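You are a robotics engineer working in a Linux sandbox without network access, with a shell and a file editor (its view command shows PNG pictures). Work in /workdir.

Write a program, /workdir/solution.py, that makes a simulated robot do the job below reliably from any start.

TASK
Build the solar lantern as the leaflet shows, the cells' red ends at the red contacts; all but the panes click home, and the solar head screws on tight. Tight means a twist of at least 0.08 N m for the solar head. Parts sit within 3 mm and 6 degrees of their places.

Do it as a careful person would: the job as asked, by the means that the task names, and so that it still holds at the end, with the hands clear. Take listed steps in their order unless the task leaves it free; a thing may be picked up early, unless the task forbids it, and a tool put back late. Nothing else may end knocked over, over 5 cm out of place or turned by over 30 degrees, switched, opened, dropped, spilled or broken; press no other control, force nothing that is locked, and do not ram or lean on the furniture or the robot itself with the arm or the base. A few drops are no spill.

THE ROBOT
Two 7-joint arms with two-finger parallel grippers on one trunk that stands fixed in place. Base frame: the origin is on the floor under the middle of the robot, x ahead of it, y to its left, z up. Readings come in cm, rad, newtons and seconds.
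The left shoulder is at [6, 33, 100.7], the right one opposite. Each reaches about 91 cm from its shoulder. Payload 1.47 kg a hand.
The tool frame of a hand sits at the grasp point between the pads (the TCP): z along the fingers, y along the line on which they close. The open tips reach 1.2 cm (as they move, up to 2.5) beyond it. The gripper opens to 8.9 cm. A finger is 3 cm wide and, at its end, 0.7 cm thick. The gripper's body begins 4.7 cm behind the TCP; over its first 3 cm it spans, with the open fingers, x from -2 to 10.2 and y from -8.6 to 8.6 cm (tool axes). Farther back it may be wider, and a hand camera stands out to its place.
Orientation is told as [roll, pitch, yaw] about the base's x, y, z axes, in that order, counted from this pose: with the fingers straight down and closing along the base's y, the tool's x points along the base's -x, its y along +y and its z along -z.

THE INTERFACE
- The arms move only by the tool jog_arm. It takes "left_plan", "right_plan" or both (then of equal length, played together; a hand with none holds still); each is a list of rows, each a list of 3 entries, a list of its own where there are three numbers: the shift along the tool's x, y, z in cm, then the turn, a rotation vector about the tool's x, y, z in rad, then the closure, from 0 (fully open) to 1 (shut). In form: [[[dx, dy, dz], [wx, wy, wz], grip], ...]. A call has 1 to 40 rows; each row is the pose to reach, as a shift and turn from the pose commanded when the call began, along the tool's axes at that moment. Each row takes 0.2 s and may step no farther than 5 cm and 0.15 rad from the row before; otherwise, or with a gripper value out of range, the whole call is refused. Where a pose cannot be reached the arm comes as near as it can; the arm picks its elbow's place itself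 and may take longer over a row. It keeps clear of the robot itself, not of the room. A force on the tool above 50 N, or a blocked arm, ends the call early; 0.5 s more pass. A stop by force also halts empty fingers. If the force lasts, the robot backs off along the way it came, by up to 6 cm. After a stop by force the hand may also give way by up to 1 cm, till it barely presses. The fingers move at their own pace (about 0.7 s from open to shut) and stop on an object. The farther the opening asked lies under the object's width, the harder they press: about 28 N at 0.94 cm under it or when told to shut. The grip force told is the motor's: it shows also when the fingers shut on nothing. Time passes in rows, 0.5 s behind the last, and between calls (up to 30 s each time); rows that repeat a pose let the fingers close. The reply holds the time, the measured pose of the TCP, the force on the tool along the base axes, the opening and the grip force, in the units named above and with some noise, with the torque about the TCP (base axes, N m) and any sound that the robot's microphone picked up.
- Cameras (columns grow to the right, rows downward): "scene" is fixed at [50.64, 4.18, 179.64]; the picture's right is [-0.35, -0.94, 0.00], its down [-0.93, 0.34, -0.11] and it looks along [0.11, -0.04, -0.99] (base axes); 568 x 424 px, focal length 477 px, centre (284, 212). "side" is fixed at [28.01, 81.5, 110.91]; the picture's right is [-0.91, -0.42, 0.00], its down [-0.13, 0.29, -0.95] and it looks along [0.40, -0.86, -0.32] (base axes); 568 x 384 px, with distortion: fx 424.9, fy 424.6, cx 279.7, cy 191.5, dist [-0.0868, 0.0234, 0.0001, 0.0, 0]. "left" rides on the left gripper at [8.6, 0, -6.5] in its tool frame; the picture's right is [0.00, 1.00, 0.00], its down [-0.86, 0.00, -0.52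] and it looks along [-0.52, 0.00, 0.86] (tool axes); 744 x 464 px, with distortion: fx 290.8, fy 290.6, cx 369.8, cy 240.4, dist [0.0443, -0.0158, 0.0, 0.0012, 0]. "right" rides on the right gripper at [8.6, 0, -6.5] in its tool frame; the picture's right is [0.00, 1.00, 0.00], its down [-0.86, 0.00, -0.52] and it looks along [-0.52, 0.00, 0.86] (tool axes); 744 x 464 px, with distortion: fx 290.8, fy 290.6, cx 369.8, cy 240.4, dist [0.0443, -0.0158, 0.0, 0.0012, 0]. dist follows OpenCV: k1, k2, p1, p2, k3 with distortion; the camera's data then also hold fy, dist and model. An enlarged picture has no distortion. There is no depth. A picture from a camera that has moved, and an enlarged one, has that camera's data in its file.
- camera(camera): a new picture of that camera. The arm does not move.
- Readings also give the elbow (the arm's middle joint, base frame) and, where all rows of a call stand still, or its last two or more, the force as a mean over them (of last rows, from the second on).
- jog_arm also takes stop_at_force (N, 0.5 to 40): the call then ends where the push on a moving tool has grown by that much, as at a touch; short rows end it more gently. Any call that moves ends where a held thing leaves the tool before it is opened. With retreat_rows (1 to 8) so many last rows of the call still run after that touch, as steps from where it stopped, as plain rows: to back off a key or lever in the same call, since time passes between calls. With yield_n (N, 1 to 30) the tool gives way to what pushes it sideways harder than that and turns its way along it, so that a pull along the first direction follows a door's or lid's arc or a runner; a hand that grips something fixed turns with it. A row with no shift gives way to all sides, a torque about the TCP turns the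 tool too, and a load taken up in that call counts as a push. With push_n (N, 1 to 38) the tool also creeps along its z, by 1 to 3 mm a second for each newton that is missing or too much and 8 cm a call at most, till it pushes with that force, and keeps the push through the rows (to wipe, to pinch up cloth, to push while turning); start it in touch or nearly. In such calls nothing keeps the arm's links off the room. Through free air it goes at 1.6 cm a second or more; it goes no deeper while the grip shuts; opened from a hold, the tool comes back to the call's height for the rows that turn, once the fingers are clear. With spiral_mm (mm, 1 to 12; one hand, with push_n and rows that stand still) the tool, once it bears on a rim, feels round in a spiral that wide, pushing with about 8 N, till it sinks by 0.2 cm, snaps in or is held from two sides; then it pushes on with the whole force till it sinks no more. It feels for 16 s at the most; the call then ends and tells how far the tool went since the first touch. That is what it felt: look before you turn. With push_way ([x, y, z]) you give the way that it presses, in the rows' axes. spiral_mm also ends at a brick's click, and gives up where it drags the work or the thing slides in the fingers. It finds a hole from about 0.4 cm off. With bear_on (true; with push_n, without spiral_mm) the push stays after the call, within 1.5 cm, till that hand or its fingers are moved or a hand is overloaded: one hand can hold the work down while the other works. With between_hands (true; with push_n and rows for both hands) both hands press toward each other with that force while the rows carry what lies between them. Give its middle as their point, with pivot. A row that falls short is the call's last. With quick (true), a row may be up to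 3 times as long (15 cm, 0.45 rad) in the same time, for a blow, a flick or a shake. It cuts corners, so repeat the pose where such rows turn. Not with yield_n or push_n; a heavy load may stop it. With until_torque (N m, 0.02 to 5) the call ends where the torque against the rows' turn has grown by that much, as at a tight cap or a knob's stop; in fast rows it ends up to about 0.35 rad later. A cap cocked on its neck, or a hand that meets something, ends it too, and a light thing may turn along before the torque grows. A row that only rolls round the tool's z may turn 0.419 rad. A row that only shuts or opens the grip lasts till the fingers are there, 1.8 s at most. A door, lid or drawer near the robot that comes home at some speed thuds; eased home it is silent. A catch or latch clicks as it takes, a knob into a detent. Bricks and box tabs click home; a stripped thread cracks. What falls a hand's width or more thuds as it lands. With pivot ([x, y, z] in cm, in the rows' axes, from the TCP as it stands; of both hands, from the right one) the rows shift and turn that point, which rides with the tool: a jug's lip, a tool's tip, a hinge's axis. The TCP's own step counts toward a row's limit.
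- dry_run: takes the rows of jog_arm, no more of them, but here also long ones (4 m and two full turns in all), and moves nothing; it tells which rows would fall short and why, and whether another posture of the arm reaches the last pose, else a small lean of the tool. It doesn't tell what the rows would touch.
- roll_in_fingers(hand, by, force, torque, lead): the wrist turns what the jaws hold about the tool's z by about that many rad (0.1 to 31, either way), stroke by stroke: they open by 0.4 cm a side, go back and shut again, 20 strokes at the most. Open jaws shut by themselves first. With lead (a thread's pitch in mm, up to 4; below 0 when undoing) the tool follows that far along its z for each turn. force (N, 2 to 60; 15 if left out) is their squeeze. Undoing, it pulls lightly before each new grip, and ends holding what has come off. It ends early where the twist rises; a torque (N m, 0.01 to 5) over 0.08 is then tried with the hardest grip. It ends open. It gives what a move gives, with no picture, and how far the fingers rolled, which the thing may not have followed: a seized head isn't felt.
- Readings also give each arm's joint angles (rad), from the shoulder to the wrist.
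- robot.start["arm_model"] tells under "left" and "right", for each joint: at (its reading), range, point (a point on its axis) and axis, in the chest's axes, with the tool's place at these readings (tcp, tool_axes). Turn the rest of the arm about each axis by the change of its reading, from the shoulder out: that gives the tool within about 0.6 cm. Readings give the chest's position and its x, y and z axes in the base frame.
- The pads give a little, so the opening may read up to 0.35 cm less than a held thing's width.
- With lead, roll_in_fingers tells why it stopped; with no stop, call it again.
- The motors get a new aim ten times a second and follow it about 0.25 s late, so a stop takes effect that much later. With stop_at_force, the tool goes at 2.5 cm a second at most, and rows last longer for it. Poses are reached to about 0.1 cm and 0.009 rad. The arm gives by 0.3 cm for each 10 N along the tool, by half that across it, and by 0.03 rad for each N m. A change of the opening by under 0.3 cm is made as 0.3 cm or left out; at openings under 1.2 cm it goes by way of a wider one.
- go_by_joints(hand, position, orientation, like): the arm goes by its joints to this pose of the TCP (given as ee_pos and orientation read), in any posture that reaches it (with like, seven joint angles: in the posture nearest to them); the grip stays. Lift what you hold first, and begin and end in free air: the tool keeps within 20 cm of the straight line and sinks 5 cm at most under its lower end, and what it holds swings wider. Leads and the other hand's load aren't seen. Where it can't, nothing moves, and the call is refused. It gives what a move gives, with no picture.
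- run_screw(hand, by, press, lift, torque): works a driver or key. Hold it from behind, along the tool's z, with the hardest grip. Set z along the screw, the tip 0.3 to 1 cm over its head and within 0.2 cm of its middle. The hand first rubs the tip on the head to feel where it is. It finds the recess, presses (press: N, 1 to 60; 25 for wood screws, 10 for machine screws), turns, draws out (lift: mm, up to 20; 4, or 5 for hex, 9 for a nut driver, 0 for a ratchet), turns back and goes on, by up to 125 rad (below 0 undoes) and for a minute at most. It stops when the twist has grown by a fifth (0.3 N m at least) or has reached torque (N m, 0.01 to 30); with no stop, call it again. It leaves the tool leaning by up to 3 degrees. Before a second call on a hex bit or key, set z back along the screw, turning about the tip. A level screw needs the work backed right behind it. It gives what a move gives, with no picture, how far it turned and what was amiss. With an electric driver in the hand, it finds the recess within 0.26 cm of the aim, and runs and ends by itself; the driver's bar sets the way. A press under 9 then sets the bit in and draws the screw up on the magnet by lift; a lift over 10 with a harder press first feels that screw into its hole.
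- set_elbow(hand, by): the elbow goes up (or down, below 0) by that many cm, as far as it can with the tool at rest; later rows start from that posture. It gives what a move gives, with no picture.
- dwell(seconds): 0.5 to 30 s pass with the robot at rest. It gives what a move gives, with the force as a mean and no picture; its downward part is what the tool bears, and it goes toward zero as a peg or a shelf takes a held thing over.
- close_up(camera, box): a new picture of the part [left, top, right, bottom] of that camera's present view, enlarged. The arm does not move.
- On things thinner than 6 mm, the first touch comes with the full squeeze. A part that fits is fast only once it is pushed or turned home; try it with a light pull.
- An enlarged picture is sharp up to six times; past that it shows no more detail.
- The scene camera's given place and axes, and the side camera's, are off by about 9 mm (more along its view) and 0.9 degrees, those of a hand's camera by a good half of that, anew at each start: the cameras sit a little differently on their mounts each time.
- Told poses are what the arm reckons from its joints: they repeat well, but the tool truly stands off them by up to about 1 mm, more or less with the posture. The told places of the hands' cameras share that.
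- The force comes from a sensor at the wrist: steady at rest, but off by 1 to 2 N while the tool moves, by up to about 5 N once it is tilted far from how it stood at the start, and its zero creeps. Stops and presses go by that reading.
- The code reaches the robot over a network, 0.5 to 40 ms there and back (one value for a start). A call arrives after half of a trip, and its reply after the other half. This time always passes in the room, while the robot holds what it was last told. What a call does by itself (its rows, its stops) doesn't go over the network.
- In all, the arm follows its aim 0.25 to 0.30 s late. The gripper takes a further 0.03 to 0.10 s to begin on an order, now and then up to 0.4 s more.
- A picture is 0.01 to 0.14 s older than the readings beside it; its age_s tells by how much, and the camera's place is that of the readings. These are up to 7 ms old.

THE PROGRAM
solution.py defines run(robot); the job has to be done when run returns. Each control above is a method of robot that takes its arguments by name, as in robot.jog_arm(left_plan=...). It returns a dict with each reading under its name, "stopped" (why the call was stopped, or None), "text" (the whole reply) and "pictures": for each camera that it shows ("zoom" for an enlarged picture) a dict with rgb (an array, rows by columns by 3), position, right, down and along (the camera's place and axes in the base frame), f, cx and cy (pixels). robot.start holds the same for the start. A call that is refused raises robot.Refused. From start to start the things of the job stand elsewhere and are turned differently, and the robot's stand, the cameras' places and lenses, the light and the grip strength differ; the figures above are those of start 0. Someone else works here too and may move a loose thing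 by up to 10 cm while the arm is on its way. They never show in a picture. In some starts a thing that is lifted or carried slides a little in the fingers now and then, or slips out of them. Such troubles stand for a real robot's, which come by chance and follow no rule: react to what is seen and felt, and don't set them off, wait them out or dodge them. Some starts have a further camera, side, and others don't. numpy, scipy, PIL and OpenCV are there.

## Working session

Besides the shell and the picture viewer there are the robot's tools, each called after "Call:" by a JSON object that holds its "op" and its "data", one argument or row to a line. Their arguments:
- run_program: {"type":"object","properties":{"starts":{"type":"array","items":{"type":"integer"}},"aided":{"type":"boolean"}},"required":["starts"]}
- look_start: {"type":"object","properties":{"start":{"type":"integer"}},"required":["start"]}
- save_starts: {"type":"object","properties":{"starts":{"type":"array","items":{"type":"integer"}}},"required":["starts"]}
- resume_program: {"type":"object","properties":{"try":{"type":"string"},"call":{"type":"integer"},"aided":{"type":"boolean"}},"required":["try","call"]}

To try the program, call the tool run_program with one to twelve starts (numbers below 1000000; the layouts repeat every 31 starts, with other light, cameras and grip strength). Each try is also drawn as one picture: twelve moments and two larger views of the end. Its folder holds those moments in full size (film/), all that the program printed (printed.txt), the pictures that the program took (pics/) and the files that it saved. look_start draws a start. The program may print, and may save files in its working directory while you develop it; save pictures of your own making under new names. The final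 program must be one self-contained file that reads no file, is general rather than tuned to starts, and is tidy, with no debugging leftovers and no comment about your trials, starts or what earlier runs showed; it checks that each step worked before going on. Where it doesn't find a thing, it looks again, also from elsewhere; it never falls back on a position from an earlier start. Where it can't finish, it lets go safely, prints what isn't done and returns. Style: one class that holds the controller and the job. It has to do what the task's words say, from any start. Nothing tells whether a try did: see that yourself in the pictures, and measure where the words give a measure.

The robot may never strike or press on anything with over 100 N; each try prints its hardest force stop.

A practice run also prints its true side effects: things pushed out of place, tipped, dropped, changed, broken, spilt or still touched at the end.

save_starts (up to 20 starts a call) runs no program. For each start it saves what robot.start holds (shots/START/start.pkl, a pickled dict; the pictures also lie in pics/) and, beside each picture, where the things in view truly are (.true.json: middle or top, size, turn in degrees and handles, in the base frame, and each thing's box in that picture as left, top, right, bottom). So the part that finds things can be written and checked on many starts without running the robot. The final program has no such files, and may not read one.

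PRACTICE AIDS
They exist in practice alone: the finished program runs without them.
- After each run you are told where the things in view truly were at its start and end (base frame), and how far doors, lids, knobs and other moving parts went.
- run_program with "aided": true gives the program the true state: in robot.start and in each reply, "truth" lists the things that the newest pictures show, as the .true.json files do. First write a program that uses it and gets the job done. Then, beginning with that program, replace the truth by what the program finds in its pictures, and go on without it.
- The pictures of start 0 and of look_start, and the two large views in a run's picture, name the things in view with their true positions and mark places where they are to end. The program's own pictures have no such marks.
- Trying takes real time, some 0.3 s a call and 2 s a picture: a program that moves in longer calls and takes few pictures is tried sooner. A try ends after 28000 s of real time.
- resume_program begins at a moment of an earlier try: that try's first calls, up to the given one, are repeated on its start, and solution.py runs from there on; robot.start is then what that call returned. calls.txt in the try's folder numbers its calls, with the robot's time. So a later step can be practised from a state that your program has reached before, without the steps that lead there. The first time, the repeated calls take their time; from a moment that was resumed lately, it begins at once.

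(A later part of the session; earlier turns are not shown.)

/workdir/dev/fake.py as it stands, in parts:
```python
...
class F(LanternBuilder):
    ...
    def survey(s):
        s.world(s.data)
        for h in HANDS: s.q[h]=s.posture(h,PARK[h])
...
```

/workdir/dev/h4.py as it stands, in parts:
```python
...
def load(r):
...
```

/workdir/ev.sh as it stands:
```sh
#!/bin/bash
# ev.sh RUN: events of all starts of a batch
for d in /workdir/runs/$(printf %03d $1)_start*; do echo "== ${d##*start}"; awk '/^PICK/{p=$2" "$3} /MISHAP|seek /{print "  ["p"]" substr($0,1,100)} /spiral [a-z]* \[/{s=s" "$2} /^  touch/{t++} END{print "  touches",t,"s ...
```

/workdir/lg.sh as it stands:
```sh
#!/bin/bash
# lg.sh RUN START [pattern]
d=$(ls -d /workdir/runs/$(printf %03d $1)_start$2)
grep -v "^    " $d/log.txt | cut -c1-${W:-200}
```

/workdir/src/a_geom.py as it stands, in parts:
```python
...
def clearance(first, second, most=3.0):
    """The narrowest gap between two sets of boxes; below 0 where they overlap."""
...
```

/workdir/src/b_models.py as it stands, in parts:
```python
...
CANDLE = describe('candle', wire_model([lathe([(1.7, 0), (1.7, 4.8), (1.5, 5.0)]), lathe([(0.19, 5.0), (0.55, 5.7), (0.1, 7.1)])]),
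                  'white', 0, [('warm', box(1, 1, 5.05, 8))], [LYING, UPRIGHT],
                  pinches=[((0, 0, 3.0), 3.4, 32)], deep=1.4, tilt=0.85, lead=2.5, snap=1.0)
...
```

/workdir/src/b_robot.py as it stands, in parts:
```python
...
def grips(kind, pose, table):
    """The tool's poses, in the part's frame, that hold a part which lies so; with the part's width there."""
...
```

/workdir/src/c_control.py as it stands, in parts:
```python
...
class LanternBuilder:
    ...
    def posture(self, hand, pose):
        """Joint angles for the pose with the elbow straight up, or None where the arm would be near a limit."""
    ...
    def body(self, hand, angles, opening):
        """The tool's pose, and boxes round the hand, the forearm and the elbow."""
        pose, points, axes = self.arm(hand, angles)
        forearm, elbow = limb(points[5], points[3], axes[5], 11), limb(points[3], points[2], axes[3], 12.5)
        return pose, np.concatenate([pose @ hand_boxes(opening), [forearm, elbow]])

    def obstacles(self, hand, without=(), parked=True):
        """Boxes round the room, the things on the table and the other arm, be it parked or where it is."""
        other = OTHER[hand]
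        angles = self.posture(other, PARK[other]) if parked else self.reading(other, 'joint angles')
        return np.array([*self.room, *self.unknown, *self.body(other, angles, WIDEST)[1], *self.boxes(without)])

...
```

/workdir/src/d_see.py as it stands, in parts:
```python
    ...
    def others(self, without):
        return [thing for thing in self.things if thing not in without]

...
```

Call:
{"op": "run_program", "data": {
  "starts": [75,76,78,80,81,83,63,64,65,66]
}}

```text
start 75: the program ran to its end; ended at 749 s after 372 calls; force stops 0; side effects: none; picture: runs/023_start75/film.png
truly, at the start (base frame, cm): lantern base middle [67.2, -6.4, 75.8], turned -46.0 degrees; lantern pane middle [71.9, -23.7, 79.6], turned 17.0 degrees; lantern pane middle [73.2, -27.9, 79.6], turned 17.0 degrees; lantern pane middle [74.5, -32.1, 79.6], turned 17.0 degrees; lantern pane middle [75.9, -36.3, 79.6], turned 17.0 degrees; rechargeable cell middle [55.9, 17.2, 75.2], turned -61.0 degrees; rechargeable cell middle [59.5, 19.2, 75.2], turned -61.0 degrees; battery cover middle [67.8, 36.8, 74.9], turned 64.0 degrees; electric candle middle [53.9, -4.2, 75.7], turned 78.0 degrees; corner post middle [53.8, -21.3, 80.6], turned -73.0 degrees; corner post middle [55.2, -25.8, 80.6], turned -73.0 degrees; corner post middle [56.7, -30.4, 80.6], turned -73.0 degrees; corner post middle [58.1, -35.0, 80.6], turned -73.0 degrees; lantern roof middle [72.7, 14.8, 77.0], turned -63.0 degrees; solar head middle [51.2, 29.5, 75.1], turned 107.0 degrees; cell rest middle [57.7, 18.2, 74.4], turned -61.0 degrees
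truly, at the end (base frame, cm): lantern base middle [58.0, -4.8, 75.8], turned -17.0 degrees; lantern pane middle [62.4, -6.1, 82.7], turned 73.0 degrees; lantern pane middle [56.7, -9.2, 82.7], turned -17.0 degrees; lantern pane middle [59.3, -0.3, 82.7], turned -17.0 degrees; lantern pane middle [53.5, -3.5, 82.7], turned 73.0 degrees; rechargeable cell middle [58.5, -3.3, 76.3], turned -17.0 degrees; rechargeable cell middle [57.5, -6.4, 76.3], turned -17.0 degrees; battery cover middle [58.0, -4.8, 78.2], turned -17.0 degrees; electric candle middle [58.0, -4.8, 81.1], turned -74.0 degrees; corner post middle [61.0, -10.6, 82.1], turned -107.0 degrees; corner post middle [63.7, -1.8, 82.1], turned -107.0 degrees; corner post middle [52.2, -7.9, 82.1], turned -17.0 degrees; corner post middle [55.0, 0.9, 82.1], turned -107.0 degrees; lantern roof middle [58.0, -4.8, 90.1], turned -107.0 degrees; solar head middle [58.0, -4.8, 93.0], turned -129.0 degrees; post holder middle [55.9, -28.1, 75.1], turned -73.0 degrees
The lantern is built.

start 76: the program ran to its end; ended at 754 s after 388 calls; force stops 0; side effects: none; picture: runs/023_start76/film.png
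truly, at the start (base frame, cm): lantern base middle [69.1, -6.5, 75.8], turned 61.0 degrees; lantern pane middle [68.2, -23.6, 79.6], turned -27.0 degrees; lantern pane middle [66.2, -27.5, 79.6], turned -27.0 degrees; lantern pane middle [64.1, -31.4, 79.6], turned -27.0 degrees; lantern pane middle [62.1, -35.3, 79.6], turned -27.0 degrees; rechargeable cell middle [50.9, 11.2, 75.2], turned -76.0 degrees; rechargeable cell middle [54.9, 12.2, 75.2], turned -76.0 degrees; battery cover middle [53.6, 0.1, 74.9], turned 19.0 degrees; electric candle middle [68.5, 7.2, 75.7], turned 176.0 degrees; corner post middle [50.5, -16.2, 80.6], turned -85.0 degrees; corner post middle [50.9, -21.0, 80.6], turned -85.0 degrees; corner post middle [51.2, -25.8, 80.6], turned -85.0 degrees; corner post middle [51.6, -30.6, 80.6], turned -85.0 degrees; lantern roof middle [69.8, 18.5, 77.0], turned -2.0 degrees; solar head middle [54.3, 30.2, 75.1], turned -75.0 degrees; post holder middle [51.1, -23.4, 75.1], turned -85.0 degrees
truly, at the end (base frame, cm): lantern base middle [57.9, -3.1, 75.8], turned -22.0 degrees; lantern pane middle [62.2, -4.7, 82.7], turned 68.0 degrees; lantern pane middle [59.6, 1.3, 82.7], turned -22.0 degrees; lantern pane middle [56.2, -7.3, 82.7], turned -22.0 degrees; lantern pane middle [53.7, -1.4, 82.7], turned 68.0 degrees; rechargeable cell middle [57.3, -4.6, 76.3], turned -22.0 degrees; rechargeable cell middle [58.5, -1.6, 76.3], turned -22.0 degrees; battery cover middle [57.9, -3.1, 78.2], turned -22.0 degrees; electric candle middle [57.9, -3.1, 81.1], turned 30.0 degrees; corner post middle [63.9, -0.5, 82.1], turned 159.0 degrees; corner post middle [60.5, -9.1, 82.1], turned -111.0 degrees; corner post middle [55.4, 2.9, 82.1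], turned -112.0 degrees; corner post middle [51.9, -5.6, 82.1], turned -111.0 degrees; lantern roof middle [57.9, -3.1, 90.1], turned -22.0 degrees; solar head middle [57.9, -3.1, 93.0], turned 41.0 degrees; post holder middle [51.0, -23.4, 75.1], turned -85.0 degrees
The lantern is built.

start 78: the program ran to its end; ended at 848 s after 452 calls; force stops 0; side effects: none; picture: runs/023_start78/film.png
truly, at the start (base frame, cm): lantern base middle [71.0, -6.0, 75.8], turned -90.0 degrees; lantern pane middle [73.3, -27.0, 79.6], turned 10.0 degrees; lantern pane middle [74.1, -31.3, 79.6], turned 10.0 degrees; lantern pane middle [74.8, -35.6, 79.6], turned 10.0 degrees; lantern pane middle [75.6, -40.0, 79.6], turned 10.0 degrees; rechargeable cell middle [57.0, 7.0, 75.2], turned -86.0 degrees; rechargeable cell middle [61.2, 7.3, 75.2], turned -86.0 degrees; battery cover middle [57.3, -10.2, 74.9], turned 144.0 degrees; electric candle middle [80.5, -17.9, 75.7], turned -97.0 degrees; corner post middle [61.7, -26.9, 80.6], turned -98.0 degrees; corner post middle [61.1, -31.7, 80.6], turned -98.0 degrees; corner post middle [60.4, -36.4, 80.6], turned -98.0 degrees; corner post middle [59.7, -41.2, 80.6], turned -98.0 degrees; lantern roof middle [75.1, 23.8, 77.0], turned 149.0 degrees; solar head middle [74.8, 8.5, 75.1], turned 140.0 degrees; cell rest middle [59.1, 7.1, 74.4], turned -86.0 degrees
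truly, at the end (base frame, cm): lantern base middle [59.0, -4.8, 75.8], turned 166.0 degrees; lantern pane middle [63.5, -6.0, 82.7], turned 75.0 degrees; lantern pane middle [60.1, -0.3, 82.7], turned -15.0 degrees; lantern pane middle [58.0, -9.3, 82.7], turned -15.0 degrees; lantern pane middle [54.6, -3.6, 82.7], turned 76.0 degrees; rechargeable cell middle [58.6, -6.3, 76.3], turned 166.0 degrees; rechargeable cell middle [59.4, -3.2, 76.3], turned 166.0 degrees; battery cover middle [59.0, -4.8, 78.2], turned 166.0 degrees; electric candle middle [59.0, -4.8, 81.1], turned -73.0 degrees; corner post middle [64.6, -1.4, 82.1], turned 166.0 degrees; corner post middle [62.4, -10.4, 82.1], turned -104.0 degrees; corner post middle [55.7, 0.8, 82.1], turned -104.0 degrees; corner post middle [53.5, -8.1, 82.1], turned -104.0 degrees; lantern roof middle [59.0, -4.8, 90.1], turned 76.0 degrees; solar head middle [59.0, -4.8, 93.0], turned -51.0 degrees; post holder middle [60.8, -34.1, 75.1], turned -98.0 degrees
The lantern is built.

start 80: the program ran to its end; ended at 491 s after 170 calls; force stops 0; side effects: none; picture: runs/023_start80/film.png
truly, at the start (base frame, cm): lantern base middle [75.6, -1.6, 75.8], turned -131.0 degrees; lantern pane middle [67.6, -18.5, 79.6], turned 8.0 degrees; lantern pane middle [68.2, -22.9, 79.6], turned 8.0 degrees; lantern pane middle [68.8, -27.2, 79.6], turned 8.0 degrees; lantern pane middle [69.4, -31.6, 79.6], turned 8.0 degrees; rechargeable cell middle [61.5, 17.8, 75.2], turned -69.0 degrees; rechargeable cell middle [65.4, 19.3, 75.2], turned -69.0 degrees; battery cover middle [56.7, -5.0, 74.9], turned -65.0 degrees; electric candle middle [69.3, -41.9, 75.7], turned -69.0 degrees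; corner post middle [55.0, -22.4, 80.6], turned -84.0 degrees; corner post middle [55.5, -27.2, 80.6], turned -84.0 degrees; corner post middle [56.1, -32.0, 80.6], turned -84.0 degrees; corner post middle [56.6, -36.8, 80.6], turned -84.0 degrees; lantern roof middle [79.2, 17.0, 77.0], turned -159.0 degrees; solar head middle [58.4, 30.0, 75.1], turned 158.0 degrees; cell rest middle [63.4, 18.6, 74.4], turned -69.0 degrees
truly, at the end (base frame, cm): lantern base middle [59.0, -5.0, 75.8], turned -179.0 degrees; lantern pane middle [67.6, -18.5, 79.6], turned 8.0 degrees; lantern pane middle [68.2, -22.9, 79.6], turned 8.0 degrees; lantern pane middle [68.8, -27.2, 79.6], turned 8.0 degrees; lantern pane middle [69.4, -31.6, 79.6], turned 8.0 degrees; rechargeable cell middle [58.9, -3.5, 76.3], turned -179.0 degrees; rechargeable cell middle [59.0, -6.7, 76.3], turned -180.0 degrees; battery cover middle [59.0, -5.0, 78.2], turned 1.0 degrees; electric candle middle [69.3, -41.9, 75.7], turned -69.0 degrees; corner post middle [55.0, -22.4, 80.6], turned -84.0 degrees; corner post middle [55.5, -27.2, 80.6], turned -84.0 degrees; corner post middle [56.1, -32.0, 80.6], turned -84.0 degrees; corner post middle [56.6, -36.8, 80.6], turned -84.0 degrees; lantern roof middle [79.2, 17.0, 77.0], turned -159.0 degrees; solar head middle [58.4, 30.0, 75.1], turned 158.0 degrees; post holder middle [55.8, -29.6, 75.1], turned -84.0 degrees
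Stopped: the candle lies so that it cannot be taken to its place. Not built in: candle, post, post, post, post, pane, pane, pane, pane, roof, solar head.

start 81: the program ran to its end; ended at 773 s after 387 calls; force stops 0; side effects: none; picture: runs/023_start81/film.png
truly, at the start (base frame, cm): lantern base middle [74.4, -0.3, 75.8], turned 82.0 degrees; lantern pane middle [67.5, -16.9, 79.6], turned -18.0 degrees; lantern pane middle [66.1, -21.1, 79.6], turned -18.0 degrees; lantern pane middle [64.7, -25.2, 79.6], turned -18.0 degrees; lantern pane middle [63.4, -29.4, 79.6], turned -18.0 degrees; rechargeable cell middle [50.9, 9.0, 75.2], turned -90.0 degrees; rechargeable cell middle [55.1, 9.0, 75.2], turned -90.0 degrees; battery cover middle [57.5, -6.2, 74.9], turned -166.0 degrees; electric candle middle [57.3, 0.0, 75.7], turned -41.0 degrees; corner post middle [49.8, -26.5, 80.6], turned -80.0 degrees; corner post middle [50.6, -31.3, 80.6], turned -80.0 degrees; corner post middle [51.4, -36.0, 80.6], turned -80.0 degrees; corner post middle [52.2, -40.7, 80.6], turned -80.0 degrees; lantern roof middle [67.7, 24.0, 77.0], turned -39.0 degrees; solar head middle [52.2, 19.1, 75.1], turned 53.0 degrees; cell rest middle [53.0, 9.0, 74.4], turned -90.0 degrees
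truly, at the end (base frame, cm): lantern base middle [58.2, -2.9, 75.8], turned -16.0 degrees; lantern pane middle [62.7, -4.2, 82.7], turned 74.0 degrees; lantern pane middle [57.0, -7.4, 82.7], turned -16.0 degrees; lantern pane middle [59.5, 1.5, 82.7], turned -16.0 degrees; lantern pane middle [53.8, -1.7, 82.7], turned 74.0 degrees; rechargeable cell middle [57.8, -4.5, 76.3], turned -16.0 degrees; rechargeable cell middle [58.7, -1.4, 76.3], turned -16.0 degrees; battery cover middle [58.2, -2.9, 78.2], turned -106.0 degrees; electric candle middle [58.2, -2.9, 81.1], turned 122.0 degrees; corner post middle [61.4, -8.6, 82.1], turned -106.0 degrees; corner post middle [63.9, 0.2, 82.1], turned -107.0 degrees; corner post middle [52.5, -6.1, 82.1], turned -16.0 degrees; corner post middle [55.1, 2.8, 82.1], turned -106.0 degrees; lantern roof middle [58.2, -2.9, 90.1], turned -106.0 degrees; solar head middle [58.2, -2.9, 93.0], turned -168.0 degrees; post holder middle [51.0, -33.6, 75.1], turned -80.0 degrees
The lantern is built.

start 83: the program ran to its end; ended at 796 s after 386 calls; force stops 0; side effects: none; picture: runs/023_start83/film.png
truly, at the start (base frame, cm): lantern base middle [73.8, 0.3, 75.8], turned -99.0 degrees; lantern pane middle [66.8, -22.6, 79.6], turned 9.0 degrees; lantern pane middle [67.5, -27.0, 79.6], turned 9.0 degrees; lantern pane middle [68.2, -31.3, 79.6], turned 9.0 degrees; lantern pane middle [68.9, -35.6, 79.6], turned 9.0 degrees; rechargeable cell middle [57.1, 14.0, 75.2], turned -100.0 degrees; rechargeable cell middle [61.2, 13.2, 75.2], turned -100.0 degrees; battery cover middle [57.3, -10.8, 74.9], turned -169.0 degrees; electric candle middle [81.6, -14.0, 75.7], turned -96.0 degrees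; corner post middle [56.2, -20.4, 80.6], turned -93.0 degrees; corner post middle [55.9, -25.2, 80.6], turned -93.0 degrees; corner post middle [55.7, -30.0, 80.6], turned -93.0 degrees; corner post middle [55.4, -34.8, 80.6], turned -93.0 degrees; lantern roof middle [74.5, 20.0, 77.0], turned -153.0 degrees; solar head middle [57.7, 27.6, 75.1], turned -7.0 degrees; post holder middle [55.8, -27.6, 75.1], turned -93.0 degrees
truly, at the end (base frame, cm): lantern base middle [59.0, -4.9, 75.8], turned 158.0 degrees; lantern pane middle [63.3, -6.6, 82.7], turned 68.0 degrees; lantern pane middle [60.7, -0.6, 82.7], turned -22.0 degrees; lantern pane middle [57.4, -9.2, 82.7], turned -22.0 degrees; lantern pane middle [54.7, -3.3, 82.7], turned 68.0 degrees; rechargeable cell middle [59.6, -3.4, 76.3], turned 158.0 degrees; rechargeable cell middle [58.4, -6.4, 76.3], turned 158.0 degrees; battery cover middle [59.0, -4.9, 78.2], turned 158.0 degrees; electric candle middle [59.0, -4.9, 81.1], turned -78.0 degrees; corner post middle [61.6, -10.9, 82.1], turned 158.0 degrees; corner post middle [65.0, -2.3, 82.1], turned -112.0 degrees; corner post middle [53.0, -7.5, 82.1], turned -112.0 degrees; corner post middle [56.5, 1.1, 82.1], turned -112.0 degrees; lantern roof middle [59.0, -4.9, 90.1], turned 158.0 degrees; solar head middle [59.0, -4.9, 93.0], turned 111.0 degrees; post holder middle [55.8, -27.6, 75.1], turned -93.0 degrees
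The lantern is built.

start 63: the program ran to its end; ended at 870 s after 445 calls; force stops 0; side effects: none; picture: runs/023_start63/film.png
truly, at the start (base frame, cm): lantern base middle [68.5, 2.8, 75.8], turned -153.0 degrees; lantern pane middle [63.6, -23.9, 79.6], turned -7.0 degrees; lantern pane middle [63.0, -28.2, 79.6], turned -7.0 degrees; lantern pane middle [62.5, -32.6, 79.6], turned -7.0 degrees; lantern pane middle [62.0, -37.0, 79.6], turned -7.0 degrees; rechargeable cell middle [56.2, 21.7, 75.2], turned -113.0 degrees; rechargeable cell middle [60.0, 20.0, 75.2], turned -113.0 degrees; battery cover middle [53.7, 5.0, 74.9], turned 92.0 degrees; electric candle middle [70.2, -15.8, 75.7], turned -18.0 degrees; corner post middle [50.5, -12.7, 80.6], turned -94.0 degrees; corner post middle [50.2, -17.5, 80.6], turned -94.0 degrees; corner post middle [49.9, -22.3, 80.6], turned -94.0 degrees; corner post middle [49.6, -27.1, 80.6], turned -94.0 degrees; lantern roof middle [73.0, 23.0, 77.0], turned 71.0 degrees; solar head middle [59.0, 37.3, 75.1], turned 74.0 degrees; post holder middle [50.0, -19.9, 75.1], turned -94.0 degrees
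truly, at the end (base frame, cm): lantern base middle [55.5, 0.2, 75.8], turned -180.0 degrees; lantern pane middle [61.8, -13.9, 74.1], turned -5.0 degrees; lantern pane middle [60.1, 0.2, 82.7], turned 91.0 degrees; lantern pane middle [55.5, -4.4, 82.7], turned 1.0 degrees; lantern pane middle [55.4, 4.7, 82.7], turned 0.0 degrees; rechargeable cell middle [55.5, -1.4, 76.3], turned -179.0 degrees; rechargeable cell middle [55.5, 1.8, 76.3], turned -180.0 degrees; battery cover middle [55.5, 0.2, 78.2], turned 91.0 degrees; electric candle middle [55.5, 0.2, 81.1], turned 157.0 degrees; corner post middle [60.1, -4.4, 82.1], turned -180.0 degrees; corner post middle [60.1, 4.8, 82.1], turned -180.0 degrees; corner post middle [50.9, -4.5, 82.1], turned -180.0 degrees; corner post middle [50.9, 4.7, 82.1], turned -90.0 degrees; lantern roof middle [73.0, 23.0, 77.0], turned 71.0 degrees; solar head middle [59.0, 37.3, 75.1], turned 74.0 degrees; post holder middle [50.0, -19.9, 75.1], turned -94.0 degrees
Stopped: the pane lies so that it cannot be taken to its place. Not built in: pane, roof, solar head.

start 64: the program ran to its end; ended at 742 s after 365 calls; force stops 0; side effects: none; picture: runs/023_start64/film.png
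truly, at the start (base frame, cm): lantern base middle [69.4, -10.1, 75.8], turned -92.0 degrees; lantern pane middle [68.7, -31.6, 79.6], turned 34.0 degrees; lantern pane middle [71.2, -35.2, 79.6], turned 34.0 degrees; lantern pane middle [73.7, -38.8, 79.6], turned 34.0 degrees; lantern pane middle [76.2, -42.5, 79.6], turned 34.0 degrees; rechargeable cell middle [55.6, 5.4, 75.2], turned -80.0 degrees; rechargeable cell middle [59.7, 6.1, 75.2], turned -80.0 degrees; battery cover middle [56.0, -5.5, 74.9], turned 141.0 degrees; electric candle middle [83.1, -13.2, 75.7], turned 156.0 degrees; corner post middle [55.9, -28.8, 80.6], turned -88.0 degrees; corner post middle [56.1, -33.6, 80.6], turned -88.0 degrees; corner post middle [56.3, -38.4, 80.6], turned -88.0 degrees; corner post middle [56.5, -43.2, 80.6], turned -88.0 degrees; lantern roof middle [72.1, 7.6, 77.0], turned 9.0 degrees; solar head middle [60.5, 21.8, 75.1], turned 0.0 degrees; post holder middle [56.2, -36.0, 75.1], turned -88.0 degrees
truly, at the end (base frame, cm): lantern base middle [59.1, -6.5, 75.8], turned 160.0 degrees; lantern pane middle [63.5, -8.0, 82.7], turned 71.0 degrees; lantern pane middle [57.6, -10.8, 82.7], turned -19.0 degrees; lantern pane middle [60.6, -2.1, 82.7], turned -20.0 degrees; lantern pane middle [54.7, -5.0, 82.7], turned 71.0 degrees; rechargeable cell middle [59.6, -5.0, 76.3], turned 160.0 degrees; rechargeable cell middle [58.6, -8.0, 76.3], turned 161.0 degrees; battery cover middle [59.1, -6.5, 78.2], turned 160.0 degrees; electric candle middle [59.1, -6.5, 81.1], turned -65.0 degrees; corner post middle [61.9, -12.4, 82.1], turned -109.0 degrees; corner post middle [65.0, -3.7, 82.1], turned -110.0 degrees; corner post middle [53.2, -9.3, 82.1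], turned -110.0 degrees; corner post middle [56.3, -0.6, 82.1], turned -110.0 degrees; lantern roof middle [59.1, -6.5, 90.1], turned -19.0 degrees; solar head middle [59.1, -6.5, 93.0], turned 134.0 degrees; post holder middle [56.2, -36.0, 75.1], turned -88.0 degrees
The lantern is built.

start 65: the program ran to its end; ended at 735 s after 363 calls; force stops 0; side effects: none; picture: runs/023_start65/film.png
truly, at the start (base frame, cm): lantern base middle [71.9, -3.4, 75.8], turned -128.0 degrees; lantern pane middle [72.2, -23.2, 79.6], turned -15.0 degrees; lantern pane middle [71.0, -27.5, 79.6], turned -15.0 degrees; lantern pane middle [69.9, -31.7, 79.6], turned -15.0 degrees; lantern pane middle [68.8, -36.0, 79.6], turned -15.0 degrees; rechargeable cell middle [52.6, 14.5, 75.2], turned -76.0 degrees; rechargeable cell middle [56.7, 15.5, 75.2], turned -76.0 degrees; battery cover middle [54.3, 4.5, 74.9], turned -93.0 degrees; electric candle middle [56.9, -9.1, 75.7], turned -99.0 degrees; corner post middle [51.4, -22.5, 80.6], turned -84.0 degrees; corner post middle [51.9, -27.3, 80.6], turned -84.0 degrees; corner post middle [52.4, -32.1, 80.6], turned -84.0 degrees; corner post middle [52.9, -36.8, 80.6], turned -84.0 degrees; lantern roof middle [71.6, 14.7, 77.0], turned 19.0 degrees; solar head middle [60.5, 35.0, 75.1], turned 47.0 degrees; post holder middle [52.2, -29.7, 75.1], turned -84.0 degrees
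truly, at the end (base frame, cm): lantern base middle [56.2, -7.9, 75.8], turned 167.0 degrees; lantern pane middle [60.8, -8.9, 82.7], turned 78.0 degrees; lantern pane middle [57.2, -3.4, 82.7], turned -12.0 degrees; lantern pane middle [55.3, -12.4, 82.7], turned -13.0 degrees; lantern pane middle [51.7, -7.0, 82.7], turned 78.0 degrees; rechargeable cell middle [55.9, -9.5, 76.3], turned 167.0 degrees; rechargeable cell middle [56.6, -6.3, 76.3], turned 167.0 degrees; battery cover middle [56.2, -7.9, 78.2], turned -103.0 degrees; electric candle middle [56.2, -7.9, 81.1], turned 89.0 degrees; corner post middle [61.7, -4.4, 82.1], turned -103.0 degrees; corner post middle [59.7, -13.4, 82.1], turned -103.0 degrees; corner post middle [52.8, -2.4, 82.1], turned -103.0 degrees; corner post middle [50.7, -11.4, 82.1], turned -103.0 degrees; lantern roof middle [56.2, -7.9, 90.1], turned -13.0 degrees; solar head middle [56.2, -7.9, 93.0], turned 168.0 degrees; post holder middle [52.2, -29.7, 75.1], turned -84.0 degrees
The lantern is built.

start 66: the program ran to its end; ended at 770 s after 373 calls; force stops 0; side effects: none; picture: runs/023_start66/film.png
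truly, at the start (base frame, cm): lantern base middle [65.9, 5.1, 75.8], turned -136.0 degrees; lantern pane middle [64.5, -15.8, 79.6], turned -1.0 degrees; lantern pane middle [64.4, -20.2, 79.6], turned -1.0 degrees; lantern pane middle [64.3, -24.6, 79.6], turned -1.0 degrees; lantern pane middle [64.2, -29.0, 79.6], turned -1.0 degrees; rechargeable cell middle [44.9, 12.6, 75.2], turned -88.0 degrees; rechargeable cell middle [49.1, 12.7, 75.2], turned -88.0 degrees; battery cover middle [46.4, -5.9, 74.9], turned -20.0 degrees; electric candle middle [47.2, 24.1, 75.7], turned -116.0 degrees; corner post middle [53.9, -26.6, 80.6], turned -98.0 degrees; corner post middle [53.3, -31.3, 80.6], turned -98.0 degrees; corner post middle [52.6, -36.1, 80.6], turned -98.0 degrees; corner post middle [52.0, -40.8, 80.6], turned -98.0 degrees; lantern roof middle [61.6, 22.9, 77.0], turned 95.0 degrees; solar head middle [49.2, 35.8, 75.1], turned -165.0 degrees; post holder middle [52.9, -33.7, 75.1], turned -98.0 degrees
truly, at the end (base frame, cm): lantern base middle [55.9, 0.4, 75.8], turned 163.0 degrees; lantern pane middle [60.4, -0.9, 82.7], turned 73.0 degrees; lantern pane middle [54.6, -4.0, 82.7], turned -17.0 degrees; lantern pane middle [57.2, 4.9, 82.7], turned -17.0 degrees; lantern pane middle [51.5, 1.7, 82.7], turned 73.0 degrees; rechargeable cell middle [56.4, 1.9, 76.3], turned 163.0 degrees; rechargeable cell middle [55.4, -1.1, 76.3], turned 163.0 degrees; battery cover middle [55.9, 0.4, 78.2], turned -17.0 degrees; electric candle middle [55.9, 0.4, 81.1], turned -152.0 degrees; corner post middle [58.9, -5.3, 82.1], turned 163.0 degrees; corner post middle [61.6, 3.4, 82.1], turned -107.0 degrees; corner post middle [50.1, -2.6, 82.1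], turned -107.0 degrees; corner post middle [52.9, 6.2, 82.1], turned -107.0 degrees; lantern roof middle [55.9, 0.4, 90.1], turned 73.0 degrees; solar head middle [55.9, 0.4, 93.0], turned -42.0 degrees; post holder middle [52.9, -33.7, 75.1], turned -98.0 degrees
The lantern is built.
```

```bash
cd /workdir; for s in 75 76 78 80 81 83; do cp runs/023_start$s/world.pkl dev/worlds/$((s%31)).pkl; done; ./ev.sh 23; ./lg.sh 23 63 | tail -32
```

```text
== 63
  [pane right]  MISHAP 463.8 stopped (right hand): the held thing left the tool; the commanded pose is now the mea
  [pane right]  seek pane [62.71 -8.79 73.97]
  [pane right]  seek found [62.27 -8.82 74.13  1.57 -0.06 -0.06]
  [pane right]  MISHAP 697.8 the pane does not go in
  [pane right]  MISHAP 791.3 the pane lies so that it cannot be taken to its place
  [pane right]  MISHAP 798.4 the pane lies so that it cannot be taken to its place
  [pane right]  MISHAP 816.1 the pane lies so that it cannot be taken to its place
  [pane right]  MISHAP 830.7 the pane lies so that it cannot be taken to its place
  [pane right]  MISHAP 846.9 the pane lies so that it cannot be taken to its place
  [pane right]  MISHAP 862.7 the pane lies so that it cannot be taken to its place
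  touches 20 spirals 
== 64
  [base right]  MISHAP 145.7 stopped (right hand): the held thing left the tool; the commanded pose is now the mea
  [base right]  seek base [59.08 -7.06 73.94]
  [base right]  seek found [58.8  -6.98 73.93  0.   -0.02 -3.13]
  touches 14 spirals 
== 65
  [roof left]  MISHAP 611.8 the roof is not where it was
  [roof left]  seek roof [71.67 14.69 73.9 ]
  [roof left]  seek found [69.99  6.16 73.9   0.    0.    0.33]
  touches 14 spirals 
== 66
  [battery cover]  MISHAP 135.1 the battery cover is not where it was
  [battery cover]  seek battery cover [46.26 -5.7  74.18]
  [battery cover]  seek found [ 46.36 -10.95  74.17  -0.     0.    -0.36]
  touches 15 spirals 
== 75
  touches 14 spirals 
== 76
  touches 14 spirals 
== 78
  touches 15 spirals 
== 80
  [battery cover]  MISHAP 259.5 the candle lies so that it cannot be taken to its place
  [battery cover]  MISHAP 290.9 the candle lies so that it cannot be taken to its place
  [battery cover]  MISHAP 336.1 the candle lies so that it cannot be taken to its place
  [battery cover]  MISHAP 375.6 the candle lies so that it cannot be taken to its place
  [battery cover]  MISHAP 417.4 the candle lies so that it cannot be taken to its place
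  [battery cover]  MISHAP 459.3 the candle lies so that it cannot be taken to its place
  touches 3 spirals 
== 81
  touches 15 spirals 
== 83
  touches 14 spirals 
  push pane [-0.06 -0.08  0.46]
  align pane [-0.02  0.17 -0.03  0.   -0.    0.  ]
  align pane [ 0.06  0.1   0.06  0.   -0.   -0.  ]
  align pane [ 0.07 -0.03 -0.05  0.   -0.   -0.  ]
  touch pane [-0.04 -0.    0.45]
  push pane [-0.05 -0.    0.44]
  MISHAP 697.8 the pane does not go in
PICK pane right call 368 [55.58  4.52 91.28] -> [55.65  4.76 77.54] cost 0.51
  align pane [ 0.2  -0.01  0.13  0.   -0.   -0.  ]
  align pane [-0.    0.04 -0.03  0.   -0.   -0.  ]
  touch pane [ 0.03 -0.03  0.45]
  push pane [0.07 0.01 0.46]
  align pane [-0.02 -0.05 -0.68 -0.    0.   -0.  ]
  touch pane [0.07 0.01 0.5 ]
  push pane [ 0.02 -0.01  0.46]
  align pane [-0.   -0.15 -0.02 -0.    0.   -0.  ]
  align pane [ 0.03  0.08  0.09  0.   -0.01  0.  ]
  align pane [ 0.07 -0.09 -0.06 -0.    0.   -0.  ]
  align pane [-0.07  0.02 -0.01 -0.    0.   -0.  ]
  touch pane [-0.01 -0.08  5.68]
  push pane [-0.04 -0.08  0.46]
  align pane [-0.03  0.22  0.03  0.    0.    0.  ]
  align pane [ 0.05  0.   -0.53 -0.   -0.    0.  ]
  touch pane [ 0.02  0.08 -0.04]
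  placed pane [-0.   -0.    0.08 -0.   -0.   -0.  ]
STEP 408 fit_part pane
  MISHAP 791.3 the pane lies so that it cannot be taken to its place
  MISHAP 798.4 the pane lies so that it cannot be taken to its place
  MISHAP 816.1 the pane lies so that it cannot be taken to its place
  MISHAP 830.7 the pane lies so that it cannot be taken to its place
  MISHAP 846.9 the pane lies so that it cannot be taken to its place
  MISHAP 862.7 the pane lies so that it cannot be taken to its place
```

View /workdir/runs/023_start63/film.png

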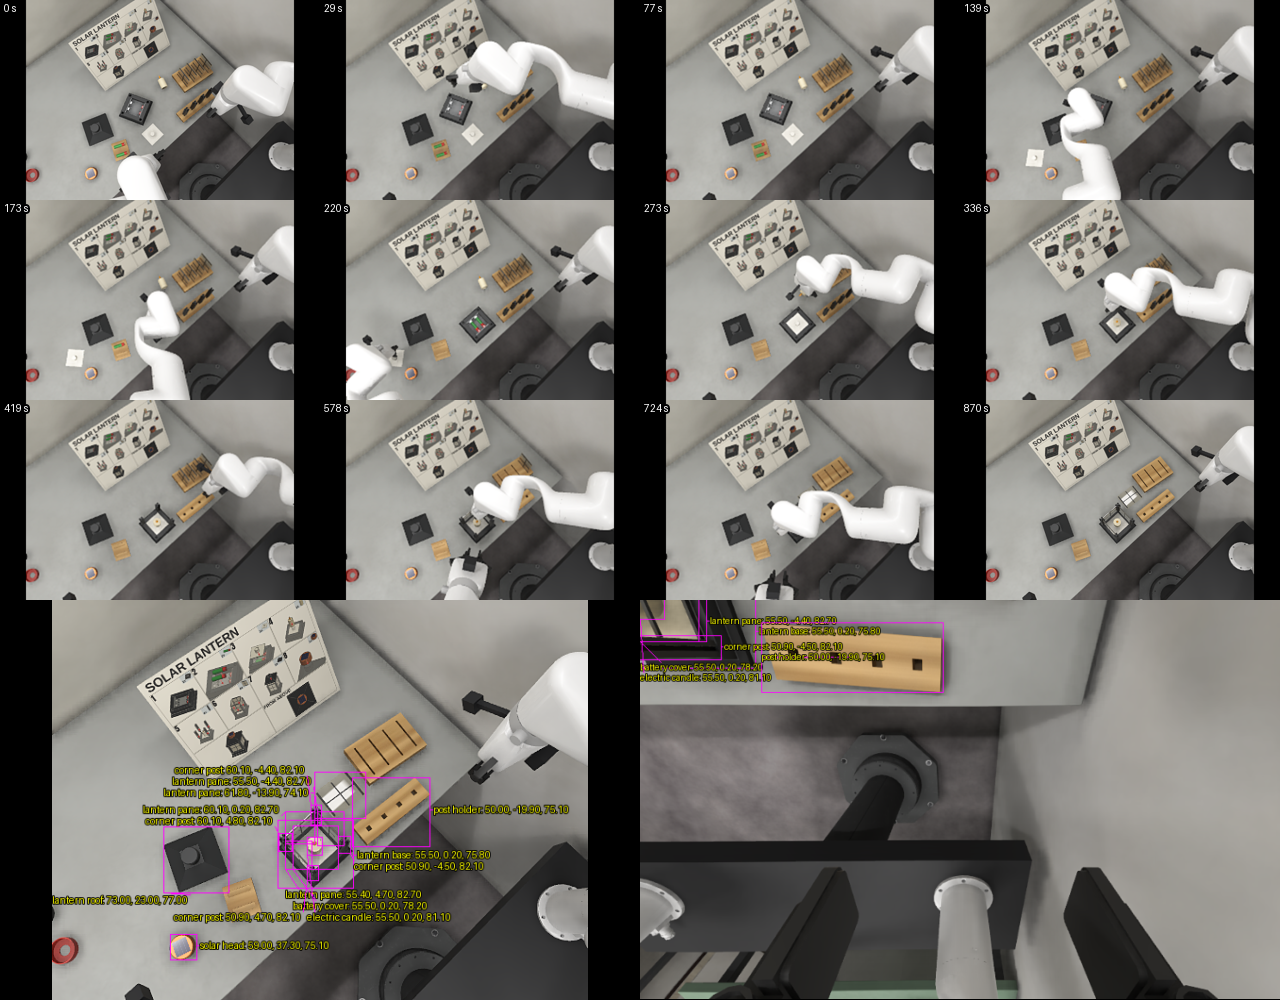

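```bash
cd /workdir && grep -n "PICK pane" runs/023_start63/log.txt | head; awk '/^PICK pane/{n++} n==1' runs/023_start63/log.txt | cut -c1-260 | head -30; echo ...; awk '/^PICK pane/{n++} n==4' runs/023_start63/log.txt | cut -c1-220 | head -60
```

```text
357:PICK pane right call 251 [ 63.72 -23.85  74.49] -> [60.36  0.14 77.54] cost 1.19
378:PICK pane right call 266 [ 63.18 -28.11  74.45] -> [60.36  0.14 77.54] cost 1.15
410:PICK pane right call 287 [ 62.63 -32.57  74.33] -> [55.7  -4.41 77.59] cost 1.01
464:PICK pane right call 320 [ 62.06 -36.9   74.34] -> [55.65  4.7  77.59] cost 1.01
546:PICK pane right call 368 [55.58  4.52 91.28] -> [55.65  4.76 77.54] cost 0.51
PICK pane right call 251 [ 63.72 -23.85  74.49] -> [60.36  0.14 77.54] cost 1.19
    252 448s jog_ r [51.28  4.74 90.49] F [-0.4  0.3  0.3] w 1.72 j3 0.04  
    253 449s jog_ r [51.3   4.76 93.93] F [-0.5  0.2  0.2] w 1.72 j3 0.04  
    254 451s go_b r [ 63.68 -23.89  94.01] F [-0.2  0.4  0.5] w 1.72 j3 -0.0  
    255 454s jog_ r [ 63.76 -23.81  88.14] F [-0.3  0.3  0.7] w 1.72 j3 -0.01 {'stop_at_force': 8} 
      fit pane rack [56] [ 0.01  0.11 -0.02  0.    0.    0.  ] 0.87
    257 455s jog_ r [ 63.75 -23.65  87.39] F [-0.5  0.2  0.5] w 1.72 j3 -0.01  
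    258 457s jog_ r [ 63.74 -23.65  84.14] F [-0.2  0.4  0.4] w 1.72 j3 -0.0 {'stop_at_force': 5} 
    259 458s jog_ r [ 63.73 -23.67  84.12] F [-0.3  0.   0.4] w 0.29 j3 -0.0  
    260 459s jog_ r [ 63.73 -23.7   88.13] F [-0.3  0.3 -0.1] w 0.29 j3 -0.0  
    261 462s jog_ r [ 63.83 -23.68 101.2 ] F [-0.5  0.1 -0.2] w 0.29 j3 -0.0  
    262 464s go_b r [ 62.88  -8.9  101.36] F [-0.9  5.1  0.1] w 0.0 j3 0.02  ['heard: thud', 'stopped (right hand): the held thing left the tool; the commanded pose is now the measured one']
  MISHAP 463.8 stopped (right hand): the held thing left the tool; the commanded pose is now the measured one
  seek pane [62.71 -8.79 73.97]
    264 465s go_b r [ 67.43  -6.7  100.73] F [-0.8  0.1  0.2] w 0.0 j3 -0.05  
    265 467s jog_ r [ 67.49  -6.73 100.73] F [-0.1  0.   0.6] w 8.89 j3 -0.05  
      fit pane rack [58] [-0.04  0.19  0.06 -0.    0.   -0.  ] 0.85
      fit pane [58] [ 0.26 -0.01 -0.02 -0.    0.05 -0.04] 0.28
      fit pane [58] [-0.11  0.87  0.16  0.14  0.06  0.06] 0.37
      cand pane [62.27 -8.82 74.13] 0.65 0.68
  seek found [62.27 -8.82 74.13  1.57 -0.06 -0.06]
...
PICK pane right call 320 [ 62.06 -36.9   74.34] -> [55.65  4.7  77.59] cost 1.01
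    321 586s jog_ r [55.74 -4.29 91.93] F [-0.3 -0.1  0.1] w 1.67 j3 0.04  
    322 590s go_b l [ 41.98  35.98 105.01] F [-0.3  0.2  0.8] w 2.75 j3 -0.01  
    323 591s jog_ r [55.72 -4.28 93.94] F [-0.4  0.1 -0.1] w 1.67 j3 0.04  
    324 592s go_b r [ 62.07 -37.04  94.05] F [-0.1 -0.5  0.1] w 1.67 j3 -0.01  
    325 595s jog_ r [ 62.18 -36.77  87.95] F [-0.6 -0.1  0.3] w 1.67 j3 -0.01 {'stop_at_force': 8} 
      fit pane rack [77] [-0.02 -0.01  0.02 -0.    0.    0.  ] 0.97
    327 596s jog_ r [ 62.14 -36.79  87.3 ] F [-0.4  0.3  0.3] w 1.67 j3 -0.01  
    328 598s jog_ r [ 62.2  -36.83  84.06] F [-0.2  0.1  0.3] w 1.67 j3 -0.01 {'stop_at_force': 5} 
    329 600s jog_ r [ 62.2  -36.83  84.07] F [-0.3  0.2  0.4] w 0.29 j3 -0.01  
    330 601s jog_ r [ 62.16 -36.82  88.13] F [-0.5  0.1 -0.1] w 0.29 j3 -0.01  
    331 604s jog_ r [ 62.12 -36.86 101.21] F [-0.6  0.2 -0.6] w 0.29 j3 -0.01  
    332 605s go_b r [ 55.67   4.79 101.26] F [-0.5 -0.4 -0.1] w 0.29 j3 0.02  
    333 607s jog_ r [55.8   4.77 98.62] F [-0.3  0.2  0.1] w 0.29 j3 0.02 {'stop_at_force': 8} 
      fit base [78] [-0.01 -0.05 -0.05 -0.   -0.   -0.  ] 0.81
    335 612s go_b l [ 42.48  18.78 108.01] F [0.1 0.1 0.4] w 2.75 j3 0.02  
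      fit base [79] [-0.12  0.03  0.09  0.01  0.01  0.  ] 0.81
      fit pane [78, 79] [ 0.01 -0.    0.03  0.    0.01 -0.  ] 0.59
      fit pane [78, 79] [-0.02 -0.    0.03  0.    0.02 -0.  ] 0.59
  align pane [ 0.11 -0.1   0.04 -0.   -0.01  0.  ]
    337 615s jog_ r [55.79  4.82 98.52] F [-0.1  0.1 -0.2] w 0.29 j3 0.02  
      fit base [80] [ 0.02  0.   -0.    0.   -0.   -0.  ] 0.82
      fit base [81] [-0.12  0.03  0.1   0.01  0.01  0.  ] 0.8
      fit pane [80, 81] [-0.02 -0.    0.    0.    0.01 -0.  ] 0.59
      fit pane [80, 81] [-0.03 -0.    0.    0.    0.01 -0.  ] 0.6
  align pane [-0.02 -0.06 -0.07 -0.   -0.    0.  ]
    340 628s jog_ r [55.85  4.88 87.77] F [-0.4 -0.1  0.5] w 0.29 j3 0.02 {'stop_at_force': 4} ['stopped in row 40 (right hand): touch']
  touch pane [0.02 0.   0.48]
    341 630s jog_ r [55.85  4.88 87.77] F [-0.3 -0.1  0.5] w 0.29 j3 0.02 {'stop_at_force': 10, 'yield_n': 2} ['stopped in row 4 (right hand): touch']
  push pane [0.02 0.   0.48]
    342 632s jog_ r [55.83  4.89 98.55] F [-0.1  0.  -0.5] w 0.29 j3 0.03  
      fit base [82] [ 0.01  0.01 -0.03  0.   -0.   -0.  ] 0.81
      fit base [83] [-0.12  0.01  0.13  0.01  0.01  0.  ] 0.8
      fit pane [82, 83] [ 0.01 -0.    0.03  0.    0.   -0.  ] 0.59
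      fit pane [82, 83] [ 0.   -0.    0.02  0.    0.   -0.  ] 0.59
  align pane [ 0.05  0.02 -0.05  0.   -0.    0.  ]
    345 645s jog_ r [55.88  4.89 87.78] F [ 0.  -0.2  0.7] w 0.29 j3 0.03 {'stop_at_force': 4} ['stopped in row 40 (right hand): touch']
  touch pane [0.06 0.02 0.48]
    346 647s jog_ r [55.89  4.9  87.77] F [-0.5 -0.6  0.9] w 0.29 j3 0.03 {'stop_at_force': 10, 'yield_n': 2} ['stopped in row 4 (right hand): touch']
  push pane [0.07 0.03 0.47]
    347 649s jog_ r [55.91  4.89 98.53] F [-0.3  0.1 -0.6] w 0.29 j3 0.04  
      fit base [84] [-0.    0.01 -0.01  0.   -0.   -0.  ] 0.82
      fit base [85] [-0.12  0.    0.14  0.01  0.01  0.  ] 0.79
      fit pane [84, 85] [-0.01 -0.   -0.    0.    0.   -0.  ] 0.6
      fit pane [84, 85] [-0.01 -0.   -0.    0.    0.   -0.  ] 0.6
  align pane [ 0.12 -0.13 -0.04  0.   -0.    0.  ]
    350 654s jog_ r [55.81  4.98 98.68] F [-0.1  0.2 -0.5] w 0.29 j3 0.04  
      fit base [86] [-0.03 -0.02  0.03 -0.    0.    0.  ] 0.81
      fit base [87] [-0.09  0.02  0.11  0.01  0.01  0.  ] 0.8
      fit pane [86, 87] [-0.03 -0.   -0.02  0.   -0.   -0.  ] 0.59
      fit pane [86, 87] [-0.03 -0.   -0.02  0.   -0.   -0.  ] 0.59
  align pane [-0.   -0.04  0.06 -0.   -0.    0.  ]
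    353 663s jog_ r [55.81  4.94 92.84] F [ 0.4 -1.2 -0.6] w 0.29 j3 0.04 {'stop_at_force': 4} ['stopped in row 22 (right hand): touch']
  touch pane [-0.05 -0.08  5.53]
    354 668s jog_ r [55.8   4.94 87.77] F [ 0.5 -1.2  0.7] w 0.29 j3 0.04 {'stop_at_force': 10, 'yield_n': 2} ['stopped in row 21 (right hand): touch']
  push pane [-0.06 -0.08  0.46]
    355 670s jog_ r [55.78  4.95 98.55] F [ 0.   0.1 -0.2] w 0.29 j3 0.04  
      fit base [88] [ 0.03 -0.06  0.03 -0.    0.    0.  ] 0.81
      fit base [89] [-0.11  0.05  0.09  0.01  0.01  0.  ] 0.81
      fit pane [88, 89] [ 0.04 -0.   -0.03  0.    0.   -0.  ] 0.61
```

```bash
cd /workdir && grep -B8 -A3 "left the tool" runs/023_start64/log.txt | cut -c1-250 | head -24; grep -h "left the tool" runs/0*/log.txt | grep -v MISHAP | cut -c1-150
```

```text
    50 134s go_b r [64.67 -9.98 83.86] F [-0.3 -0.4 -0.5] w 3.17 j3 0.02  
    51 135s jog_ r [64.64 -9.93 82.31] F [-0.9  0.4 -0.3] w 3.17 j3 0.02 {'stop_at_force': 8} 
      fit base [16] [-0.11  0.03  0.02 -0.   -0.    0.  ] 0.87
    53 137s jog_ r [64.61 -9.79 81.47] F [-0.3 -0.3 -0.4] w 3.17 j3 0.02  
    54 139s jog_ r [64.7  -9.82 78.24] F [-0.3 -0.1 -0.3] w 3.17 j3 0.02 {'stop_at_force': 5} 
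    55 140s jog_ r [64.7  -9.82 78.25] F [-3.1 -0.6  1.1] w 1.8 j3 0.02  
    56 141s jog_ r [64.65 -9.82 82.35] F [-0.6  0.  -3.2] w 1.8 j3 0.03  
    57 143s jog_ r [64.64 -9.83 85.84] F [-0.2 -0.3 -4. ] w 1.8 j3 0.03  
    58 146s go_b r [58.98 -2.2  86.1 ] F [-0.3 -0.2 -0.3] w 0.0 j3 0.01  ['stopped (right hand): the held thing left the tool; the commanded pose is now the measured one']
  MISHAP 145.7 stopped (right hand): the held thing left the tool; the commanded pose is now the measured one
    59 147s jog_ r [59.01 -2.21 89.01] F [ 0.  -0.7 -0.4] w 0.0 j3 0.01  
  seek base [59.08 -7.06 73.94]
    61 149s go_b r [ 63.8   -4.71 100.63] F [-0.2  0.1 -0.2] w 0.0 j3 0.02  
    81 147s go_b l [57.78  3.63 85.41] F [ 0.7 -0.1  0. ] w 0.0 j3 -0.01  ['stopped (left hand): the held thing left the tool; the commanded pose is n
    97 172s jog_ r [55.93 -9.28 81.26] F [0.1 0.1 0. ] w 0.0 j3 0.0  ['stopped in row 1 (right hand): the held thing left the tool; the commanded pose
    57 114s jog_ l [54.54 18.96 81.68] F [ 0.3 -0.3  0.1] w 0.0 j3 0.04  ['stopped in row 4 (left hand): the held thing left the tool; the commanded p
    113 204s jog_ r [54.38  4.46 81.06] F [-0.2 -0.2 -0.5] w 0.0 j3 0.02  ['stopped in row 1 (right hand): the held thing left the tool; the commanded
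    296 539s jog_ r [ 60.53 -34.92  88.25] F [0.3 0.  0. ] w 0.0 j3 -0.0  ['stopped in row 4 (right hand): the held thing left the tool; the commanded
    262 464s go_b r [ 62.88  -8.9  101.36] F [-0.9  5.1  0.1] w 0.0 j3 0.02  ['heard: thud', 'stopped (right hand): the held thing left the tool; the 
    58 146s go_b r [58.98 -2.2  86.1 ] F [-0.3 -0.2 -0.3] w 0.0 j3 0.01  ['stopped (right hand): the held thing left the tool; the commanded pose is n
```

```bash
cd /workdir && cat > /tmp/t18.py <<'E'
import sys; sys.argv=['x']
exec(open('/workdir/dev/fake.py').read().split("if __name__")[0])
st=pickle.load(open('/workdir/shots/0/start.pkl','rb'))
print(np.array(st['arm_model']['right']['range']))
f=F(st); f.data=pickle.load(open('/workdir/dev/worlds/18.pkl','rb')); f.survey()
c=[t for t in f.things if t.kind is CANDLE][0]; print(c.pose, f.room[0])
obs=f.obstacles('right',[c]); names=['wall','leaflet']+['arm']*17+[t.kind.name for t in f.others([c])]
for g,w in grips(CANDLE,c.pose,f.table):
    P=c.pose@g; q=f.posture('right',P)
    if q is None: continue
    B=f.body('right',q,w+0.7)[1]
    G=np.array([[clearance(B[i:i+1],obs[j:j+1]) for j in range(len(obs))] for i in range(len(B))]); i,j=np.unravel_index(G.argmin(),G.shape)
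    if G.min()>-1.6: print(P[:3,2],P[:3,0],round(G.min(),2),i,names[j],q[6].round(1))
E
python3 /tmp/t18.py
```

```text
[[-3.05  3.05]
 [-2.02  2.06]
 [-3.05  3.05]
 [-0.05  3.16]
 [-3.05  3.05]
 [-1.66  3.11]
 [-3.05  3.05]]
[[  0.     0.94   0.34  67.88]
 [ -0.     0.34  -0.94 -38.59]
 [ -1.     0.     0.    75.86]
 [  0.     0.     0.     1.  ]] [[  0.   -80.     0.    65.  ]
 [  9.85   0.     0.   -58.95]
 [  0.     0.    80.    84.16]
 [  0.     0.     0.     1.  ]]
[ 0.1  -0.28 -0.96] [-0.33  0.9  -0.3 ] -1.54 12 pane -1.7
[ 0.15 -0.41 -0.9 ] [-0.31  0.85 -0.43] -1.35 13 pane -1.4
[ 0.19 -0.53 -0.83] [-0.28  0.77 -0.56] -1.35 13 pane -1.2
[ 0.28 -0.21 -0.94] [-0.28  0.92 -0.29] -1.54 15 wall -1.6
[ 0.31 -0.35 -0.88] [-0.23  0.87 -0.43] -1.15 15 wall -1.2
[ 0.35 -0.47 -0.81] [-0.18  0.81 -0.55] -0.48 12 pane -0.9
[ 0.47 -0.29 -0.83] [-0.15  0.9  -0.4 ] -0.76 16 wall -0.8
[ 0.49 -0.42 -0.76] [-0.08  0.85 -0.52] -1.07 14 post -0.5
[-0.28 -0.32 -0.91] [ 0.41 -0.89  0.18] -0.32 12 wall 1.2
[-0.24 -0.4  -0.88] [ 0.44 -0.86  0.27] -0.26 11 pane 1.3
[-0.11 -0.25 -0.96] [ 0.37 -0.91  0.19] -0.94 12 wall 1.3
[-0.07 -0.34 -0.94] [ 0.38 -0.88  0.29] 0.02 12 wall 1.4
[-0.01 -0.47 -0.88] [ 0.39 -0.82  0.43] -1.39 11 pane 1.5
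[ 0.07 -0.19 -0.98] [ 0.34 -0.92  0.2 ] -1.45 12 wall 1.3
[ 0.1  -0.28 -0.96] [ 0.33 -0.9   0.3 ] -0.6 12 wall 1.5
[ 0.15 -0.41 -0.9 ] [ 0.31 -0.85  0.43] -0.95 11 pane 1.7
[ 0.28 -0.21 -0.94] [ 0.28 -0.92  0.29] -1.54 15 wall 1.5
[ 0.31 -0.35 -0.88] [ 0.23 -0.87  0.43] -1.15 15 wall 1.9
```

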